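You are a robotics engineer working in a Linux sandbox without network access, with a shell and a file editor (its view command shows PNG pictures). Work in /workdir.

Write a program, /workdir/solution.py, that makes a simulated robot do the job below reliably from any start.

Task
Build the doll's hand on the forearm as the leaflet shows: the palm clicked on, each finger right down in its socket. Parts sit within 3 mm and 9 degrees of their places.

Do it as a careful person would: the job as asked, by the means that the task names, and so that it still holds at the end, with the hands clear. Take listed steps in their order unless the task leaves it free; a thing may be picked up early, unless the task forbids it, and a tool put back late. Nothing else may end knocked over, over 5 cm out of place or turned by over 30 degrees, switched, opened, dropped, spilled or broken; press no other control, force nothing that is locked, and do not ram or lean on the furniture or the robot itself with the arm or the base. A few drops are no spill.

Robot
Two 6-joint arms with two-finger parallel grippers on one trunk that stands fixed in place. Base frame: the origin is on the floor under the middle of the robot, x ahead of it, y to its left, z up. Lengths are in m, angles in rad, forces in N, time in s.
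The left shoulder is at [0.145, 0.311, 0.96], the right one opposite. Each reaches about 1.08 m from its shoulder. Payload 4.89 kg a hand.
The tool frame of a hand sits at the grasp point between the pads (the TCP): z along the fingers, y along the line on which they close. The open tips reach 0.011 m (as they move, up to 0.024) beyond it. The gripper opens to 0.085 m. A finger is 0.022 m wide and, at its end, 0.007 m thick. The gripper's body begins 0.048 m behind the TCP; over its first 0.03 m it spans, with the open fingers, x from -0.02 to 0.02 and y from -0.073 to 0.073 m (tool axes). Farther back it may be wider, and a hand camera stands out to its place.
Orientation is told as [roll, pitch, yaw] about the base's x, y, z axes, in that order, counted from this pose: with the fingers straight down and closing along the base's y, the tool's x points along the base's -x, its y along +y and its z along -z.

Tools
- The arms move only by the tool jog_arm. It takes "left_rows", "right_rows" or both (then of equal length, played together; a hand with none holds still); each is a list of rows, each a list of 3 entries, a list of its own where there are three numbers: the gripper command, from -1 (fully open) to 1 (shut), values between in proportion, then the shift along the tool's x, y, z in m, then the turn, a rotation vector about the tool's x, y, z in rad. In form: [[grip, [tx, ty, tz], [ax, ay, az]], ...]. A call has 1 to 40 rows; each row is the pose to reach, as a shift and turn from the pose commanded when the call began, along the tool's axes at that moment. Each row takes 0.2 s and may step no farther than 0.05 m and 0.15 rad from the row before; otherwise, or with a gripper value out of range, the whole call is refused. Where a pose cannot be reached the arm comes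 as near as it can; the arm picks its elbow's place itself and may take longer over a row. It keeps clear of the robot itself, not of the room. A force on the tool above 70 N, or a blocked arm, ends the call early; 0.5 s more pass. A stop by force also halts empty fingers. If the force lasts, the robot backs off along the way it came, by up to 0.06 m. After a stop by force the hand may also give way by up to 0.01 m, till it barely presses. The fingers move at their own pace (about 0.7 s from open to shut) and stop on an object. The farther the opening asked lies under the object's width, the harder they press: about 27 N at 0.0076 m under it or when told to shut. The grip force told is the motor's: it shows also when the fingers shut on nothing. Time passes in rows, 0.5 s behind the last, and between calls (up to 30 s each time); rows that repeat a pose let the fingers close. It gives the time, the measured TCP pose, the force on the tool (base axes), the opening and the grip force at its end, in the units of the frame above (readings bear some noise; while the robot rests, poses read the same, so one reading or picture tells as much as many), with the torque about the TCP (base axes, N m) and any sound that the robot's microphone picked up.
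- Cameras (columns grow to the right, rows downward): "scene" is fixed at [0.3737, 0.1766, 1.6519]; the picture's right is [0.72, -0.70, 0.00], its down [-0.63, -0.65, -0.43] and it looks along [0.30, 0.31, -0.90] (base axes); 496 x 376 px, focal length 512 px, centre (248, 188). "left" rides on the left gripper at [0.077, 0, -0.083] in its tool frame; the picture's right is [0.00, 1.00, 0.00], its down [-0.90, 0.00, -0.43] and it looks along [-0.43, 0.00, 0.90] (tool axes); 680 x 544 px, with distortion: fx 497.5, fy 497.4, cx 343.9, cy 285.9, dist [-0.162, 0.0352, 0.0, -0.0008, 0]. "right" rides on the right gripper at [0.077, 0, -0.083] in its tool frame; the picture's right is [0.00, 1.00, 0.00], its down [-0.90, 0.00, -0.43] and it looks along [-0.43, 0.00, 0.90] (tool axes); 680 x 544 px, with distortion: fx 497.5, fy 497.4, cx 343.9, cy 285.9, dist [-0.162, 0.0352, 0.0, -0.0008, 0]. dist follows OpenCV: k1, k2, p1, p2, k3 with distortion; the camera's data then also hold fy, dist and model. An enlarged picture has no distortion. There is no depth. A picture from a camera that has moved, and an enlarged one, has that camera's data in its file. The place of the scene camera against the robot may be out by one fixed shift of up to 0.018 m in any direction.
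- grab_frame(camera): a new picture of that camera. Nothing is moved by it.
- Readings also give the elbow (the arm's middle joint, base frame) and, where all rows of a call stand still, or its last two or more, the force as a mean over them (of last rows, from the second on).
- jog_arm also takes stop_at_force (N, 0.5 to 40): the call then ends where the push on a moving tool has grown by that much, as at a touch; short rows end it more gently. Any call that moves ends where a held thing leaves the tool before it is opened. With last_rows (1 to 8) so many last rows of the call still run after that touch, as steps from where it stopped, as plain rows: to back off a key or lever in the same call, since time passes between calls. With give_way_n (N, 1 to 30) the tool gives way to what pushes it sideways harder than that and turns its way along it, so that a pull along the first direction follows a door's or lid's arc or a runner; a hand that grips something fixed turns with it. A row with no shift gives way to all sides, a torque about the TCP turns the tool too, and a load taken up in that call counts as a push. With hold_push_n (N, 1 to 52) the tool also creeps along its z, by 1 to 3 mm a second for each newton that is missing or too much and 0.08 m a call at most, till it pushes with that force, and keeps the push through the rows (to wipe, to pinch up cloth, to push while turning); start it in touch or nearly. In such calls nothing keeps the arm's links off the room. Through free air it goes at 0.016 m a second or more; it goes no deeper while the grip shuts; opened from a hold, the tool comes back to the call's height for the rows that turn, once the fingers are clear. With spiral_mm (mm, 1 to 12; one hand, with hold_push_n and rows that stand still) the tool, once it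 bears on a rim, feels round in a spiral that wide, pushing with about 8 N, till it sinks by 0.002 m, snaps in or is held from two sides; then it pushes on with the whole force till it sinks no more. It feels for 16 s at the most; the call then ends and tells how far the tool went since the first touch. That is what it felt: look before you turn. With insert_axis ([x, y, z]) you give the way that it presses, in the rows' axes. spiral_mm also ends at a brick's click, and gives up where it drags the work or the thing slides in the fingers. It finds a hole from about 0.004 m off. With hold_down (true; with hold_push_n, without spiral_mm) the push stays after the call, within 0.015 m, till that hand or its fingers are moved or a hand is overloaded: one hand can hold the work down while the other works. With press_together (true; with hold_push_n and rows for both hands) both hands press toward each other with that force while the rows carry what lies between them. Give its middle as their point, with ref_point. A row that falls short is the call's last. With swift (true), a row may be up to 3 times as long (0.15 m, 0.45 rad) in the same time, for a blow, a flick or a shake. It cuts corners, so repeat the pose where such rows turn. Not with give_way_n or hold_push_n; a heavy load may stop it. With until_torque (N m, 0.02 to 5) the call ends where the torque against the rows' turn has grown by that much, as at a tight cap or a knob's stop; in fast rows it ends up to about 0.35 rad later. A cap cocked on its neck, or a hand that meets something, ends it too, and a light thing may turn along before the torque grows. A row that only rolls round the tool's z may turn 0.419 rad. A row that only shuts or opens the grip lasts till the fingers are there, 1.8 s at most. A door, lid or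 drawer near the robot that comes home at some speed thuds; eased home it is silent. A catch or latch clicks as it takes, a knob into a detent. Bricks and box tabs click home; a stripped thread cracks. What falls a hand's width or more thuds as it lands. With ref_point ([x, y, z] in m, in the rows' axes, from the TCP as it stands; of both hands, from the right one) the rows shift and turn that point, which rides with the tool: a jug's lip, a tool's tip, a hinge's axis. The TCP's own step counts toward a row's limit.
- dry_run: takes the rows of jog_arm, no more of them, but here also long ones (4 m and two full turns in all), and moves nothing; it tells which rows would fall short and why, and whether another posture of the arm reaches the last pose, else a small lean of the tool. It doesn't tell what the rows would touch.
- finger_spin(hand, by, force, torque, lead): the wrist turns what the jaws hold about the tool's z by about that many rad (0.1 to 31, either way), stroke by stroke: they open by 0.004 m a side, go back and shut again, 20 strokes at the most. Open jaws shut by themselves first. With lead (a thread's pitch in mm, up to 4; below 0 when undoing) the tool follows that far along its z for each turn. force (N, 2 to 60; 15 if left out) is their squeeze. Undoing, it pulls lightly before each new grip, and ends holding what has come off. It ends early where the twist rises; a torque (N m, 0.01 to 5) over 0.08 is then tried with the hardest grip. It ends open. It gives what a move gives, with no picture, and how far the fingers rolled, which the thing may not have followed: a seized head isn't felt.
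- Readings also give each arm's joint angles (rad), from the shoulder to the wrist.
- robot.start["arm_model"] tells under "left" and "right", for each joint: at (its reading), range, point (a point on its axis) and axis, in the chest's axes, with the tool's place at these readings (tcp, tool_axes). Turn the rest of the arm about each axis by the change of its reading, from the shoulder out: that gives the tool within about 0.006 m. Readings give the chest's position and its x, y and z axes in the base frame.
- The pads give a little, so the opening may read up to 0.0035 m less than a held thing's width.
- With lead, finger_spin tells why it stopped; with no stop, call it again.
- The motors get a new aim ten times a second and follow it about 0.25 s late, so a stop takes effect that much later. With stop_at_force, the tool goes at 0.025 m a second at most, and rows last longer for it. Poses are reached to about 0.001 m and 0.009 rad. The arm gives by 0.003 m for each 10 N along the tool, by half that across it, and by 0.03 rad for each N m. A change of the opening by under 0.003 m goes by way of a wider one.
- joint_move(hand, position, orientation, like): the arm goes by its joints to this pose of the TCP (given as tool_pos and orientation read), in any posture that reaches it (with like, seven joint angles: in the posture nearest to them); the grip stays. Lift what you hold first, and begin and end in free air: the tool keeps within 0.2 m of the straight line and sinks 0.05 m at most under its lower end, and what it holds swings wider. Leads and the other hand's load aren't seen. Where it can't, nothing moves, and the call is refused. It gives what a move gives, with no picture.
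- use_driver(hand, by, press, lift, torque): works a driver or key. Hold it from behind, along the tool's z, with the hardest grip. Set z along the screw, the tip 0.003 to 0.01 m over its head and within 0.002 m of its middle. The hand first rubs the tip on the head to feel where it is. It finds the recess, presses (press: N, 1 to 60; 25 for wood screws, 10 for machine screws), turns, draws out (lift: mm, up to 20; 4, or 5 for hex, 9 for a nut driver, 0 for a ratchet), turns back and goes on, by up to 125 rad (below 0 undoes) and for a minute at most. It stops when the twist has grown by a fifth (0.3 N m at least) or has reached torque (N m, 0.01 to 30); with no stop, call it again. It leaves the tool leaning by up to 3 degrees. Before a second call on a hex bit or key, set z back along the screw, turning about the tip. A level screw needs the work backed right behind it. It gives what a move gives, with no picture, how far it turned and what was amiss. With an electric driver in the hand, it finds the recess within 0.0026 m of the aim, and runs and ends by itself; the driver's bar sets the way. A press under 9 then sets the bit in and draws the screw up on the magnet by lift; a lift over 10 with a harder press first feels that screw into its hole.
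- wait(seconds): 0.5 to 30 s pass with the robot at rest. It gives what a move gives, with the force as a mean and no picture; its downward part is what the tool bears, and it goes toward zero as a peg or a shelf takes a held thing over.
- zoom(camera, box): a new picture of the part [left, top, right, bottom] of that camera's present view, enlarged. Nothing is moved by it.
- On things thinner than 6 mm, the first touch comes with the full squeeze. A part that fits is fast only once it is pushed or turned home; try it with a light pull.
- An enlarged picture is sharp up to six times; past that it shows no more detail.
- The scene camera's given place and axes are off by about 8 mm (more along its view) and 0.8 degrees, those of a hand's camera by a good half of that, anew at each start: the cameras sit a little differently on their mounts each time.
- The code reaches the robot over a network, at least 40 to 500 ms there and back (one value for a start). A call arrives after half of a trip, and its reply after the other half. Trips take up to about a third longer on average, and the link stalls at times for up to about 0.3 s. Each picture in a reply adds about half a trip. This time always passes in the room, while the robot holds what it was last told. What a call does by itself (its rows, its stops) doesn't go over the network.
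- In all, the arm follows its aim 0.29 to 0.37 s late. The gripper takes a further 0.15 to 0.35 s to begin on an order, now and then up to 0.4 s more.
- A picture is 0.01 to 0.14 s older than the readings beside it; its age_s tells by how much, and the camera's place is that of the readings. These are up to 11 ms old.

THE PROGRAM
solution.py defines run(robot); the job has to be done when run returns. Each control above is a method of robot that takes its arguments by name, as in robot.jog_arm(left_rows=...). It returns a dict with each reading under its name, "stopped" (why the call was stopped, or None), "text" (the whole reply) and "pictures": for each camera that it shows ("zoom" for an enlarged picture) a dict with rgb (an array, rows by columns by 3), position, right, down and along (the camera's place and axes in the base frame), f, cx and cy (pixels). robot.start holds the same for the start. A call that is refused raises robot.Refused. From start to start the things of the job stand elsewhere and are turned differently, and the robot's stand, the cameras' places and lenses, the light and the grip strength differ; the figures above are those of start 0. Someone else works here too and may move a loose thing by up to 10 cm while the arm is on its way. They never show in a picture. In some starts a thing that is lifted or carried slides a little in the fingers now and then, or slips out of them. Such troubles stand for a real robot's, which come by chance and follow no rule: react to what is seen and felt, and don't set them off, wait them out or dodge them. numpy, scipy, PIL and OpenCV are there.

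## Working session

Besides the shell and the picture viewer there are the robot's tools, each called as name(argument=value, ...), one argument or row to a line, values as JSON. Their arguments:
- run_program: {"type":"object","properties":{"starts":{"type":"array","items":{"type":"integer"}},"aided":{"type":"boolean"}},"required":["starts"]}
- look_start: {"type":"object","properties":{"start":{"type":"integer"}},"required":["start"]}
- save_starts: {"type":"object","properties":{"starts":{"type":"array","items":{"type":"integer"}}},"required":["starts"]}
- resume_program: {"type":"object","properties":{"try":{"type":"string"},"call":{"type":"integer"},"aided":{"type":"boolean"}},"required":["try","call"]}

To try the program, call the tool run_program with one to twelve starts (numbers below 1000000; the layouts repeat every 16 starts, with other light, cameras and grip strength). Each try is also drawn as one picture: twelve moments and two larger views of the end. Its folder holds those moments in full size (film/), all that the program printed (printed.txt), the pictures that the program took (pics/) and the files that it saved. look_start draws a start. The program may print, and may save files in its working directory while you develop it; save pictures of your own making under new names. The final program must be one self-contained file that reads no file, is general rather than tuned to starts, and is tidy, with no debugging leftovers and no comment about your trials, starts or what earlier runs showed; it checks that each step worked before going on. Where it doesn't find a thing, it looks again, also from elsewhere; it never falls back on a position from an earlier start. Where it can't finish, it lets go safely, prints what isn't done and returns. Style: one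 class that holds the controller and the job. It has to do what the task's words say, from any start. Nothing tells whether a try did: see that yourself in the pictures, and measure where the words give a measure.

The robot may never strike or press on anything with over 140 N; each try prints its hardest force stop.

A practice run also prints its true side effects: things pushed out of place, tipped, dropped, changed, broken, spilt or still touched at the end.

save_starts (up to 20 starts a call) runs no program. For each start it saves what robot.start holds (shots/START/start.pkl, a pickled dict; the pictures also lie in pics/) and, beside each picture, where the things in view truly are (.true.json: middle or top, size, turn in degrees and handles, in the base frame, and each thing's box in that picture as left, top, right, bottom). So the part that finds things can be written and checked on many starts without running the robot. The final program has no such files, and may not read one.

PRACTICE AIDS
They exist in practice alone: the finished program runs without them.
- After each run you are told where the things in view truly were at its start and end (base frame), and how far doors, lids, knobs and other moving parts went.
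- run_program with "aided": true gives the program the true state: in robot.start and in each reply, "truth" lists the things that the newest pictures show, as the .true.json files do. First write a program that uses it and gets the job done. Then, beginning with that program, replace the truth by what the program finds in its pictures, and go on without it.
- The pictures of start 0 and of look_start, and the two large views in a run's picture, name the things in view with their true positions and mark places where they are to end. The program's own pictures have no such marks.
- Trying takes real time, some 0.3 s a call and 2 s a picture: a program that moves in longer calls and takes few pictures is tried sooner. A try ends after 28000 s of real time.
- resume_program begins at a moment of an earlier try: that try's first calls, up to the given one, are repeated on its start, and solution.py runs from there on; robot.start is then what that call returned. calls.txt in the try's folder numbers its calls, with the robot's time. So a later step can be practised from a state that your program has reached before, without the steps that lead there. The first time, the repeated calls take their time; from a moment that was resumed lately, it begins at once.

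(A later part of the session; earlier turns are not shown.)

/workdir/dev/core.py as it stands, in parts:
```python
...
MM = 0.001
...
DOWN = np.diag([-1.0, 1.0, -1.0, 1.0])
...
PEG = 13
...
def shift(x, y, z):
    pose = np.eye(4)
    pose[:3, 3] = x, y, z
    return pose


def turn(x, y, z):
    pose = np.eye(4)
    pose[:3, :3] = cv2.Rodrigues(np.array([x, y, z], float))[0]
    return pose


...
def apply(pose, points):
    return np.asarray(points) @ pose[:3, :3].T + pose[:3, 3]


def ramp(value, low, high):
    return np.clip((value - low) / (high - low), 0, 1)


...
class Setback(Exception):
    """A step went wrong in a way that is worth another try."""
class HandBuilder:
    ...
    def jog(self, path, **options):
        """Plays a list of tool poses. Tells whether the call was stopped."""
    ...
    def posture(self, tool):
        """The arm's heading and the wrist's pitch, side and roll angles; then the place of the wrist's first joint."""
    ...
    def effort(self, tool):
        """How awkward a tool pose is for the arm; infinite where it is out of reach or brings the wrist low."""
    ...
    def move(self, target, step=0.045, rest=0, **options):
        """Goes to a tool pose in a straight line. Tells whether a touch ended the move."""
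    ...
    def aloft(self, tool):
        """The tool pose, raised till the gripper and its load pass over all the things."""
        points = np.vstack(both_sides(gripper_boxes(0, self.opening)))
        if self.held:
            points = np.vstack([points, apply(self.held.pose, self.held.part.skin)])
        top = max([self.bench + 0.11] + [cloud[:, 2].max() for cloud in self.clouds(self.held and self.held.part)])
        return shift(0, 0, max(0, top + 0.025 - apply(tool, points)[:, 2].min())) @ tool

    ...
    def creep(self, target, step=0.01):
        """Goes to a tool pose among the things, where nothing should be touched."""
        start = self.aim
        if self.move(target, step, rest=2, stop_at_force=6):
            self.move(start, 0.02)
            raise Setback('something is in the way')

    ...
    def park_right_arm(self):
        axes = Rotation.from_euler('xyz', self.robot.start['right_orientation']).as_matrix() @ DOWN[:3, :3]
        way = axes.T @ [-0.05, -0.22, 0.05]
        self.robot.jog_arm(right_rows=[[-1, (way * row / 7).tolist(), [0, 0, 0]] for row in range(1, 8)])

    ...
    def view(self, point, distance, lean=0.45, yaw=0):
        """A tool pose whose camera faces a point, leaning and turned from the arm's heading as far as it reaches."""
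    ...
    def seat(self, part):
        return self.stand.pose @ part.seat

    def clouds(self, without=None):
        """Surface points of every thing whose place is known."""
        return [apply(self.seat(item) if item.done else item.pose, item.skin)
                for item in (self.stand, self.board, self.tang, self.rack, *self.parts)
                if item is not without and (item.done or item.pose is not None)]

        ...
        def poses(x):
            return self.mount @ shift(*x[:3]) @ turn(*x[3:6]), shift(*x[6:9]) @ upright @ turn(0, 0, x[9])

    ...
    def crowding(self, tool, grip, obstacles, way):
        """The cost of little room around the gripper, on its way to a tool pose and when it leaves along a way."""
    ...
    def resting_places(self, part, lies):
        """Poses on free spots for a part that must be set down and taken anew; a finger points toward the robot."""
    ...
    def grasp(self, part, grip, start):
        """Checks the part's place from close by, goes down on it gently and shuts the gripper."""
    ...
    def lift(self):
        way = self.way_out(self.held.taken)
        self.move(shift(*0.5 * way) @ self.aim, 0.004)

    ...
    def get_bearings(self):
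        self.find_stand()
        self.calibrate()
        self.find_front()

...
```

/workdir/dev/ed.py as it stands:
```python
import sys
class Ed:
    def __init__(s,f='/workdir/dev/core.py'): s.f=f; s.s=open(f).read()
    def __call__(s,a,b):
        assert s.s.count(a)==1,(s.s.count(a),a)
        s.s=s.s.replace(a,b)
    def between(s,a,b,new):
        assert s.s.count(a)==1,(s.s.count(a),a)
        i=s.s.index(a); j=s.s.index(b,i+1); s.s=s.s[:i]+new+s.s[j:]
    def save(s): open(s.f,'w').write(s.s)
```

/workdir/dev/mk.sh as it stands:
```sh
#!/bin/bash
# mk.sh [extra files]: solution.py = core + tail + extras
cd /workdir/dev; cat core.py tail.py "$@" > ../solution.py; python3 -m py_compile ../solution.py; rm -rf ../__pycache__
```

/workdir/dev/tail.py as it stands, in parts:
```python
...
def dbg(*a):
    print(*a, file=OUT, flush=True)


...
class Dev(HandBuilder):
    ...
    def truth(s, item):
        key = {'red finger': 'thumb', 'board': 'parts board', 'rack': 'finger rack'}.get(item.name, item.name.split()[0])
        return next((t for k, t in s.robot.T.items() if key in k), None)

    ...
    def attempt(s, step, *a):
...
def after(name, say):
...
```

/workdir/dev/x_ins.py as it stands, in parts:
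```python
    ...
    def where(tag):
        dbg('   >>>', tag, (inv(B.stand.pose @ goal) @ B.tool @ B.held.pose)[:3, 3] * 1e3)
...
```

```bash
cd /workdir/dev; python3 - <<'E'
from ed import Ed
e=Ed()
e("(length / 2 + 4, PEG + 5):","(length / 2 + 4, PEG + 5, PEG):")
e.between("    def crowding(","    def resting_places(",'''    def crowding(self, tool, grip, obstacles, way):
        """The cost of little room around the gripper, on its way to a tool pose and when it leaves along a way."""
        room = self.leeway + 4 * (apply(tool, grip.corners)[:, 2].min() - self.bench)
        back, out = tool @ shift(0, 0, -0.04), shift(*way / 2) @ tool
        for pose in (tool, shift(*way) @ tool, *(shift(0, 0, up) @ low for up in (0, 0.035, 0.07, 0.1, 0.13) for low in (out, back))):
            if room < MM:
                return np.inf
            x, y, z = inv(pose)[:3] @ obstacles
            near = (z < 0.03) & (np.abs(y) < 0.085) & (np.abs(x) < np.where(z > -0.07, 0.03, 0.115))
            points = np.array([x[near], np.abs(y[near]), z[near]])
            low, high = grip.boxes[:, 0, :, None] - points, points - grip.boxes[:, 1, :, None]
            high[:, 2] = 4 * high[:, 2] + self.leeway
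            room = np.maximum(low, high).max(1).min(initial=room)
        return 8 * ramp(room, 6 * MM, 0) ** 2 if room >= MM else np.inf

    def cheapest(self, poses, extra, grip, obstacles, limit):
        """Of several poses of a part, the one that is easiest to reach with a grip: (cost, pose), or (limit, None)."""
        tools = [pose @ grip.pose for pose in poses]
        costs = [self.effort(tool) for tool in tools]
        best = limit, None
        for i in np.argsort(costs):
            if costs[i] < best[0]:
                cost = costs[i] + extra(tools[i]) + 0.2 * self.effort(shift(0, 0, max(0, self.bench + 0.26 - tools[i][2, 3])) @ tools[i])
                if cost < best[0]:
                    best = min(best, (cost + self.crowding(tools[i], grip, obstacles, self.way_out(poses[i])), poses[i]), key=first)
        return best

    def way_out(self, pose):
        return 0.04 * (pose[:3, 2] if pose[2, 2] > 0.3 else np.array([0, 0, 1]))

    def plan(self, part):
        """The cheapest grasp that takes a part and seats it, else lays it down better: grip, start, goal, whether it seats."""
        obstacles = np.vstack(self.clouds(part))
        obstacles = np.vstack([obstacles.T, np.ones(len(obstacles))])
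        starts = [part.pose @ spin for spin in part.turns]
        if part.kind == 'hoop' and part.pose[2, 2] < 0.5:
            starts += [start @ shift(*2 * part.middle) @ DOWN for start in starts]
        seats = [self.seat(part) @ spin for spin in part.turns]

        def tried(tool):
            return sum(6 * ramp(norm(tool - failed), 0.8, 0) for failed in self.failed_grasps)

        def askew(tool):
            return 0 if part is self.cuff else 1.5 * (1 - tool[:2, 0] @ self.stand.pose[:2, 0])

        for self.leeway in (2 * MM, 7 * MM):
            usable = sorted(part.grips, key=lambda grip: grip.cost)
            for goals in [seats] + [self.resting_places(part, lies) for lies in part.lies]:
                least, best, tested, usable = np.inf, None, usable, []
                for grip in takewhile(lambda grip: grip.cost < least, tested):
                    take, start = self.cheapest(starts, tried, grip, obstacles, least - grip.cost)
                    if start is not None:
                        usable.append(grip)
                        put, goal = self.cheapest(goals, askew, grip, obstacles, least - grip.cost - take)
                        if goal is not None:
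                            least, best = grip.cost + take + put, (grip, start, goal, goals is seats)
                if best:
                    return best
        raise Setback(f'there is no room to take the {part.name}')

''')
e("from itertools import product","from itertools import product, takewhile")
e.between("        plan = self.plan(part, [self.seat","        self.grasp(part, grip, start)","        grip, start, goal, direct = self.plan(part)\n")
e("self.held, self.failed_grasps = None, []","self.held, self.failed_grasps, self.leeway = None, [], 0")
e("""    def creep(self, target, step=0.01):
        \"\"\"Goes to a tool pose among the things, where nothing should be touched.\"\"\"
        start = self.aim
        if self.move(target, step, rest=2, stop_at_force=6):""","""    def creep(self, target):
        \"\"\"Goes to a tool pose among the things, where nothing should be touched before the end.\"\"\"
        start = self.aim
        if self.move(target, 0.01, rest=2, stop_at_force=6) and norm((self.tool - target)[:3, 3]) > 2.5 * MM:""")
e.save()
e=Ed('/workdir/dev/tail.py')
e("after('plan', lambda s, r, part, goals: r and f'cost","after('plan', lambda s, r, part: r and f'direct {r[3]} leeway {s.leeway} cost")
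e.save()
E
cat > x_drop.py <<'E'


DROPS = {'cuff', 'palm', 'pink finger', 'red finger', 'green finger', 'yellow finger', 'purple finger', 'ring'}
MAXCALLS = 1000


def drop_lift(s):
    HandBuilder.lift(s)
    part = s.held.part
    if part.name in DROPS and not RESUME_DONE(s, part):
        DROPS.discard(part.name)
        rng = np.random.default_rng(int(abs(s.robot.start['left_tool_pos'][0]) * 1e5 + s.robot.start['pictures']['left']['f'] * 100) + s.robot.n)
        top = apply(s.stand.pose, [0, 0, 0.1])
        roll = s.posture(s.aim)[0][3]
        heading = s.posture(s.stand.pose @ DOWN)[0][0]
        target = s.view(top + apply(turn(0, 0, heading + 0.8), [0.05, 0, 0]), 0.2, 0.42, 0.8)
        here = s.aloft(s.aim)
        s.move(here)
        pose = s.aloft(next(s.between(here, target, [rng.uniform(0.3, 1)])))
        s.move(pose)
        s.grip, s.held = 1 - 2 * (s.held.grip.width + 10) / 85, None
        s.jog([s.aim] * 4)
        s.grip, part.pose, part.last_seen = -1.0, None, s.tool[:3, 3]
        raise Setback(f'DROP the {part.name}')


RESUME_DONE = lambda s, part: False
Dev.lift = drop_lift


def drop_attempt(s, step, *a):
    try:
        step(*a)
        return True
    except (Setback, s.robot.Refused) as e:
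        dbg('  SETBACK', e)
        s.notes.append(' '.join(w for w in str(e).split() if w not in ('the', 'is', 'finger', 'there') and w not in s.now.split())[:22])
        return False


Dev.attempt = drop_attempt


def MAIN(B):
    B.notes = []
    B.park_right_arm()
    B.get_bearings()
    for part in list(B.parts):
        if part.done or part is B.ring and not B.fingers[3].done:
            continue
        B.notes, n0 = [], B.robot.n
        try:
            for k in range(6):
                if not B.attempt(B.build, part):
                    any(B.attempt(B.recover) for _ in range(2))
                elif part.done:
                    B.failed_grasps = []
                    break
                else:
                    B.notes.append('.')
        except LookupError as e:
            B.notes.append('LOST')
        t = B.truth(part)
        print(f"{part.name.split()[0]} #{n0} {'ok' if part.done else 'FAIL %s t%d' % ([round(c * 1e3) for c in t['centre']], t['tilt'])}", '|'.join(n for n in B.notes if n != 'DROP'), end='; ')
        if not part.done:
            B.failed_grasps = []
            if part is B.palm:
                break
            B.parts.remove(part)
            part.pose = None
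    print([p.name for p in B.parts if not p.done])
E
./mk.sh x_drop.py
```

```text
(no output)
```

run_program(
  starts=[32,33,34,35,41,43],
  aided=true,
)

```text
start 32: the program ran to its end; ended at 1034 s after 460 calls; force stops 0; side effects: none; picture: runs/019_start32/film.png
truly, at the start (base frame, m): forearm stand middle [0.681, 0.385, 0.783], turned -113.0 degrees; lace cuff middle [0.563, 0.218, 0.74], turned -9.0 degrees; purple-tipped finger middle [0.638, 0.519, 0.761], turned -98.0 degrees; pink-tipped finger middle [0.632, 0.471, 0.758], turned -98.0 degrees; red-tipped thumb middle [0.68, 0.489, 0.757], turned -98.0 degrees; yellow-tipped finger middle [0.728, 0.506, 0.764], turned -98.0 degrees; green-tipped finger middle [0.721, 0.458, 0.762], turned -98.0 degrees; gold ring middle [0.79, 0.181, 0.734], turned 141.0 degrees; doll palm middle [0.6, 0.283, 0.762], turned -69.0 degrees; finger rack middle [0.68, 0.489, 0.74], turned -98.0 degrees; small parts board middle [0.643, 0.252, 0.74], turned -99.0 degrees; closed laptop middle [0.762, 0.746, 0.738], turned -9.0 degrees
truly, at the end (base frame, m): forearm stand middle [0.681, 0.385, 0.783], turned -113.0 degrees; lace cuff middle [0.681, 0.385, 0.809], turned -27.0 degrees; purple-tipped finger middle [0.673, 0.365, 0.878], turned 146.0 degrees; pink-tipped finger middle [0.69, 0.406, 0.872], turned -139.0 degrees; red-tipped thumb middle [0.715, 0.428, 0.735], turned -124.0 degrees; yellow-tipped finger middle [0.68, 0.38, 0.885], turned 141.0 degrees; green-tipped finger middle [0.684, 0.393, 0.879], turned -58.0 degrees; gold ring middle [0.68, 0.379, 0.873], turned -98.0 degrees; doll palm middle [0.68, 0.381, 0.846], turned -113.0 degrees; finger rack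 middle [0.679, 0.489, 0.74], turned -98.0 degrees; small parts board middle [0.644, 0.252, 0.74], turned -99.0 degrees; hand leaflet middle [0.974, 0.375, 0.863], turned -102.0 degrees; closed laptop middle [0.762, 0.746, 0.738], turned -9.0 degrees
cuff #18 ok ; palm #66 ok .; pink #133 ok ; red #180 FAIL [715, 431, 735] t90 no room to take|no room to take|no room to take|no room to take|no room to take; green #232 ok ; yellow #281 ok not where it was; purple #341 ok .; ring #413 ok ; []
calls 460 pictures 127 t 1034 cpu 87

start 33: the program ran to its end; ended at 1036 s after 460 calls; force stops 0; side effects: none; picture: runs/019_start33/film.png
truly, at the start (base frame, m): forearm stand middle [0.621, 0.336, 0.783], turned -123.0 degrees; lace cuff middle [0.61, 0.238, 0.743], turned -104.0 degrees; purple-tipped finger middle [0.605, 0.487, 0.761], turned -99.0 degrees; pink-tipped finger middle [0.598, 0.44, 0.758], turned -99.0 degrees; red-tipped thumb middle [0.646, 0.456, 0.757], turned -99.0 degrees; yellow-tipped finger middle [0.694, 0.473, 0.764], turned -99.0 degrees; green-tipped finger middle [0.686, 0.426, 0.762], turned -99.0 degrees; gold ring middle [0.538, 0.167, 0.734], turned -43.0 degrees; doll palm middle [0.664, 0.17, 0.754], turned 159.0 degrees; small parts board middle [0.614, 0.237, 0.74], turned -104.0 degrees; finger rack middle [0.646, 0.456, 0.74], turned -99.0 degrees; closed laptop middle [0.726, 0.711, 0.738], turned -9.0 degrees
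truly, at the end (base frame, m): forearm stand middle [0.621, 0.336, 0.783], turned -123.0 degrees; lace cuff middle [0.62, 0.336, 0.809], turned 142.0 degrees; purple-tipped finger middle [0.636, 0.385, 0.74], turned 93.0 degrees; pink-tipped finger middle [0.676, 0.382, 0.734], turned 24.0 degrees; red-tipped thumb middle [0.642, 0.392, 0.735], turned 22.0 degrees; yellow-tipped finger middle [0.617, 0.331, 0.885], turned -3.0 degrees; green-tipped finger middle [0.626, 0.343, 0.879], turned -51.0 degrees; gold ring middle [0.618, 0.331, 0.874], turned 57.0 degrees; doll palm middle [0.619, 0.332, 0.846], turned -123.0 degrees; finger rack middle [0.645, 0.455, 0.74], turned -98.0 degrees; small parts board middle [0.614, 0.237, 0.74], turned -104.0 degrees; hand leaflet middle [0.95, 0.364, 0.863], turned -105.0 degrees
cuff #18 ok ; palm #66 ok ; pink #117 FAIL [660, 375, 734] t90 no room to take|no room to take|no room to take|no room to take|no room to take; red #168 FAIL [642, 391, 735] t90 no room to take|no room to take|no room to take|no room to take|no room to take; green #229 ok ; yellow #278 ok .; purple #349 FAIL [636, 385, 740] t108 no room to take|no room to take|no room to take|no room to take|no room to take; ring #407 ok ; []
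calls 460 pictures 143 t 1036 cpu 151

start 34: the program ran to its end; ended at 1993 s after 1000 calls; force stops 10, the hardest at 340 N; side effects: laptop broken; sketch pad was pushed out of place; picture: runs/019_start34/film.png
truly, at the start (base frame, m): forearm stand middle [0.662, 0.373, 0.783], turned -99.0 degrees; lace cuff middle [0.637, 0.256, 0.743], turned -104.0 degrees; purple-tipped finger middle [0.646, 0.525, 0.761], turned -103.0 degrees; pink-tipped finger middle [0.636, 0.478, 0.758], turned -103.0 degrees; red-tipped thumb middle [0.685, 0.491, 0.757], turned -103.0 degrees; yellow-tipped finger middle [0.734, 0.505, 0.764], turned -103.0 degrees; green-tipped finger middle [0.723, 0.458, 0.762], turned -103.0 degrees; gold ring middle [0.56, 0.255, 0.742], turned 32.0 degrees; doll palm middle [0.7, 0.207, 0.762], turned -165.0 degrees; finger rack middle [0.685, 0.491, 0.74], turned -103.0 degrees; small parts board middle [0.641, 0.255, 0.74], turned -104.0 degrees
truly, at the end (base frame, m): forearm stand middle [0.815, 0.428, 0.756], turned -36.0 degrees; lace cuff middle [0.829, 0.448, 0.749], turned 63.0 degrees; purple-tipped finger middle [0.702, 0.402, 0.739], turned -151.0 degrees; pink-tipped finger middle [0.841, 0.511, 0.734], turned 145.0 degrees; red-tipped thumb middle [0.681, 0.488, 0.755], turned -168.0 degrees; yellow-tipped finger middle [0.722, 0.412, 0.734], turned 100.0 degrees; green-tipped finger middle [0.729, 0.429, 0.734], turned -105.0 degrees; gold ring middle [0.56, 0.255, 0.742], turned 32.0 degrees; doll palm middle [0.86, 0.481, 0.739], turned -41.0 degrees; finger rack middle [0.684, 0.492, 0.74], turned -103.0 degrees; small parts board middle [0.641, 0.255, 0.74], turned -104.0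 degrees
truly, parts that move: oak desk top drawer slides from 0 (shut) to 360 (open) mm: 0 at the start, 0 to 0 on the way, 0 at the end
cuff #18 ok ; palm #70 ok ; pink #116 FAIL [841, 511, 734] t90 arm was held up|arm was held up|arm was held up|arm was held up|arm was held up|arm was held up|arm was held up|arm was held up|arm was held up|arm was held up|arm was held up|arm was held up|arm was held up|arm was held up|arm was held up; red #181 FAIL [681, 488, 755] t90 arm was held up|arm was held up|arm was held up|arm was held up|arm was held up|arm was held up|arm was held up|stand nowhere to be se|stand nowhere to be se|stand nowhere to be se|stand nowhere to be se|stand nowhere to be se|stand nowhere to be se|stand nowhere to be se|stand nowhere to be se|stand nowhere to be se|stand nowhere to be se; green #328 FAIL [728, 429, 734] t90 stand nowhere to be se|stand nowhere to be se|stand nowhere to be se|stand nowhere to be se|stand nowhere to be se|stand nowhere to be se|stand nowhere to be se|stand nowhere to be se|stand nowhere to be se|stand nowhere to be se|stand nowhere to be se|stand nowhere to be se|stand nowhere to be se|stand nowhere to be se|stand nowhere to be se|stand nowhere to be se|stand nowhere to be se; yellow #557 FAIL [722, 412, 734] t90 stand nowhere to be se|stand nowhere to be se|stand nowhere to be se|stand nowhere to be se|stand nowhere to be se|stand nowhere to be se|stand nowhere to be se|stand nowhere to be se|stand nowhere to be se|stand nowhere to be se|stand nowhere to be se|stand nowhere to be se|stand nowhere to be se|stand nowhere to be se|stand nowhere to be se|stand nowhere to be se|stand nowhere to be se; x=box)['pictures']['zoom'])
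                           ~~~~~~~~~~~~~~~^^^^^^^^^^^^^^^^^^^^^^^^
  File "solution.py", line 1154, in call
    raise RuntimeError('call budget')
RuntimeError: call budget

calls 1000 pictures 436 t 1992 cpu 180

start 35: the program ran to its end; ended at 923 s after 404 calls; force stops 0; side effects: none; picture: runs/019_start35/film.png
truly, at the start (base frame, m): forearm stand middle [0.627, 0.423, 0.783], turned -100.0 degrees; lace cuff middle [0.604, 0.289, 0.743], turned -99.0 degrees; purple-tipped finger middle [0.605, 0.558, 0.761], turned -99.0 degrees; pink-tipped finger middle [0.597, 0.51, 0.758], turned -99.0 degrees; red-tipped thumb middle [0.646, 0.527, 0.757], turned -99.0 degrees; yellow-tipped finger middle [0.694, 0.544, 0.764], turned -99.0 degrees; green-tipped finger middle [0.686, 0.496, 0.762], turned -99.0 degrees; gold ring middle [0.638, 0.246, 0.742], turned 66.0 degrees; doll palm middle [0.698, 0.23, 0.754], turned 3.0 degrees; finger rack middle [0.646, 0.527, 0.74], turned -99.0 degrees; small parts board middle [0.608, 0.288, 0.74], turned -99.0 degrees; closed laptop middle [0.726, 0.782, 0.738], turned -9.0 degrees
truly, at the end (base frame, m): forearm stand middle [0.627, 0.423, 0.783], turned -100.0 degrees; lace cuff middle [0.627, 0.423, 0.809], turned -80.0 degrees; purple-tipped finger middle [0.624, 0.402, 0.878], turned -39.0 degrees; pink-tipped finger middle [0.653, 0.471, 0.734], turned 71.0 degrees; red-tipped thumb middle [0.685, 0.469, 0.735], turned 57.0 degrees; yellow-tipped finger middle [0.625, 0.416, 0.885], turned -74.0 degrees; green-tipped finger middle [0.643, 0.482, 0.734], turned -100.0 degrees; gold ring middle [0.625, 0.416, 0.874], turned -146.0 degrees; doll palm middle [0.627,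 0.419, 0.846], turned -99.0 degrees; finger rack middle [0.645, 0.528, 0.74], turned -100.0 degrees; small parts board middle [0.608, 0.288, 0.74], turned -99.0 degrees; hand leaflet middle [0.933, 0.393, 0.863], turned -98.0 degrees
cuff #18 ok ; palm #66 ok ; pink #111 FAIL [654, 471, 734] t90 no room to take|no room to take|no room to take|no room to take|no room to take; red #162 FAIL [683, 468, 735] t90 no room to take|no room to take|no room to take|no room to take|no room to take; green #213 FAIL [643, 482, 734] t90 no room to take|no room to take|no room to take|no room to take|no room to take; yellow #264 ok ; purple #309 ok ; ring #357 ok ; []
calls 404 pictures 133 t 923 cpu 120

start 41: the program ran to its end; ended at 1059 s after 459 calls; force stops 0; side effects: none; picture: runs/019_start41/film.png
truly, at the start (base frame, m): forearm stand middle [0.656, 0.389, 0.783], turned -98.0 degrees; lace cuff middle [0.606, 0.262, 0.743], turned 103.0 degrees; purple-tipped finger middle [0.662, 0.523, 0.761], turned -93.0 degrees; pink-tipped finger middle [0.659, 0.475, 0.758], turned -93.0 degrees; red-tipped thumb middle [0.705, 0.496, 0.757], turned -93.0 degrees; yellow-tipped finger middle [0.752, 0.518, 0.764], turned -93.0 degrees; green-tipped finger middle [0.749, 0.47, 0.762], turned -93.0 degrees; gold ring middle [0.798, 0.171, 0.734], turned -70.0 degrees; doll palm middle [0.678, 0.205, 0.762], turned -110.0 degrees; finger rack middle [0.705, 0.496, 0.74], turned -93.0 degrees; small parts board middle [0.643, 0.252, 0.74], turned -99.0 degrees; closed laptop middle [0.762, 0.746, 0.738], turned -9.0 degrees
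truly, at the end (base frame, m): forearm stand middle [0.656, 0.389, 0.783], turned -98.0 degrees; lace cuff middle [0.655, 0.389, 0.809], turned 62.0 degrees; purple-tipped finger middle [0.652, 0.369, 0.878], turned 44.0 degrees; pink-tipped finger middle [0.657, 0.446, 0.734], turned -119.0 degrees; red-tipped thumb middle [0.701, 0.437, 0.735], turned -74.0 degrees; yellow-tipped finger middle [0.729, 0.448, 0.734], turned -102.0 degrees; green-tipped finger middle [0.692, 0.44, 0.742], turned 87.0 degrees; gold ring middle [0.798, 0.171, 0.734], turned -70.0 degrees; doll palm middle [0.655, 0.385, 0.846], turned -100.0 degrees; finger rack middle [0.705, 0.496, 0.74], turned -93.0 degrees; small parts board middle [0.643, 0.252, 0.74], turned -99.0 degrees
cuff #18 ok ; palm #66 ok .|.|gripper missed; pink #173 FAIL [657, 446, 734] t90 no room to take|no room to take|no room to take|no room to take|no room to take; red #228 FAIL [699, 442, 735] t90 no room to take|no room to take|no room to take|no room to take|no room to take; green #279 FAIL [692, 440, 742] t113 gripper missed|gripper missed|arm was held up|no room to take|no room to take|no room to take; yellow #359 FAIL [729, 448, 734] t90 no room to take|no room to take|no room to take|no room to take|no room to take; purple #410 ok ; ['ring']
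calls 459 pictures 144 t 1058 cpu 162

start 43: the program ran to its end; ended at 307 s after 117 calls; force stops 0; side effects: none; picture: runs/019_start43/film.png
truly, at the start (base frame, m): forearm stand middle [0.825, 0.206, 0.783], turned -162.0 degrees; lace cuff middle [0.717, 0.071, 0.74], turned -175.0 degrees; purple-tipped finger middle [0.934, 0.316, 0.761], turned -146.0 degrees; pink-tipped finger middle [0.894, 0.289, 0.758], turned -146.0 degrees; red-tipped thumb middle [0.939, 0.265, 0.757], turned -146.0 degrees; yellow-tipped finger middle [0.984, 0.242, 0.764], turned -146.0 degrees; green-tipped finger middle [0.945, 0.215, 0.762], turned -146.0 degrees; gold ring middle [0.66, 0.122, 0.734], turned -22.0 degrees; doll palm middle [0.787, -0.021, 0.754], turned 49.0 degrees; small parts board middle [0.753, 0.112, 0.74], turned -133.0 degrees
truly, at the end (base frame, m): forearm stand middle [0.825, 0.206, 0.783], turned -162.0 degrees; lace cuff middle [0.824, 0.206, 0.809], turned 123.0 degrees; purple-tipped finger middle [0.934, 0.316, 0.761], turned -146.0 degrees; pink-tipped finger middle [0.894, 0.289, 0.758], turned -146.0 degrees; red-tipped thumb middle [0.939, 0.265, 0.757], turned -146.0 degrees; yellow-tipped finger middle [0.984, 0.242, 0.764], turned -146.0 degrees; green-tipped finger middle [0.945, 0.215, 0.762], turned -146.0 degrees; gold ring middle [0.66, 0.122, 0.734], turned -22.0 degrees; doll palm middle [0.855, 0.049, 0.738], turned 39.0 degrees; small parts board middle [0.753, 0.112, 0.74], turned -133.0 degrees; finger rack middle [0.939, 0.265, 0.74], turned -146.0 degrees; pencil case middle [0.401, -0.624, 0.892], turned -169.0 degrees; hand leaflet middle [1.087, -0.022, 0.863], turned -151.0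 degrees
cuff #18 ok ; palm #66 FAIL [855, 49, 738] t93 no room to take|no room to take|no room to take|no room to take|no room to take; ['palm', 'pink finger', 'red finger', 'green finger', 'yellow finger', 'purple finger', 'ring']
calls 117 pictures 43 t 306 cpu 33
```

```bash
cd /workdir; ls; ls dev; ls runs | tail -30; wc -l dev/core.py
```

```text
dev
pics
runs
shots
solution.py
start0
v
a.py
brief.py
c1.py
c2.py
core.py
core_017.py
core_018.py
e1.py
ed.py
geo.py
h.py
h1.py
h2.py
h3.py
h4.py
h5.py
ins.sh
k.py
k1.py
k2.py
k3.py
k4.py
k5.py
k6.py
lib.py
mk.sh
p1.py
p2.py
p3.py
p4.py
p5.py
p6.py
q1.py
res.py
sheet.py
show.sh
survey.py
t1.py
t2.py
t3.py
t4.py
t5.py
tail.py
vis.py
x_drop.py
x_ins.py
x_res.py
x_short.py
013_start39
014_start0
014_start1
014_start11
015_start1
016_start1
017_start0
017_start1
017_start11
017_start2
017_start23
017_start27
018_start10
018_start11
018_start12
018_start13
018_start14
018_start15
018_start4
018_start5
018_start6
018_start7
018_start8
018_start9
019_start32
019_start33
019_start34
019_start35
019_start41
019_start43
1123 dev/core.py
```

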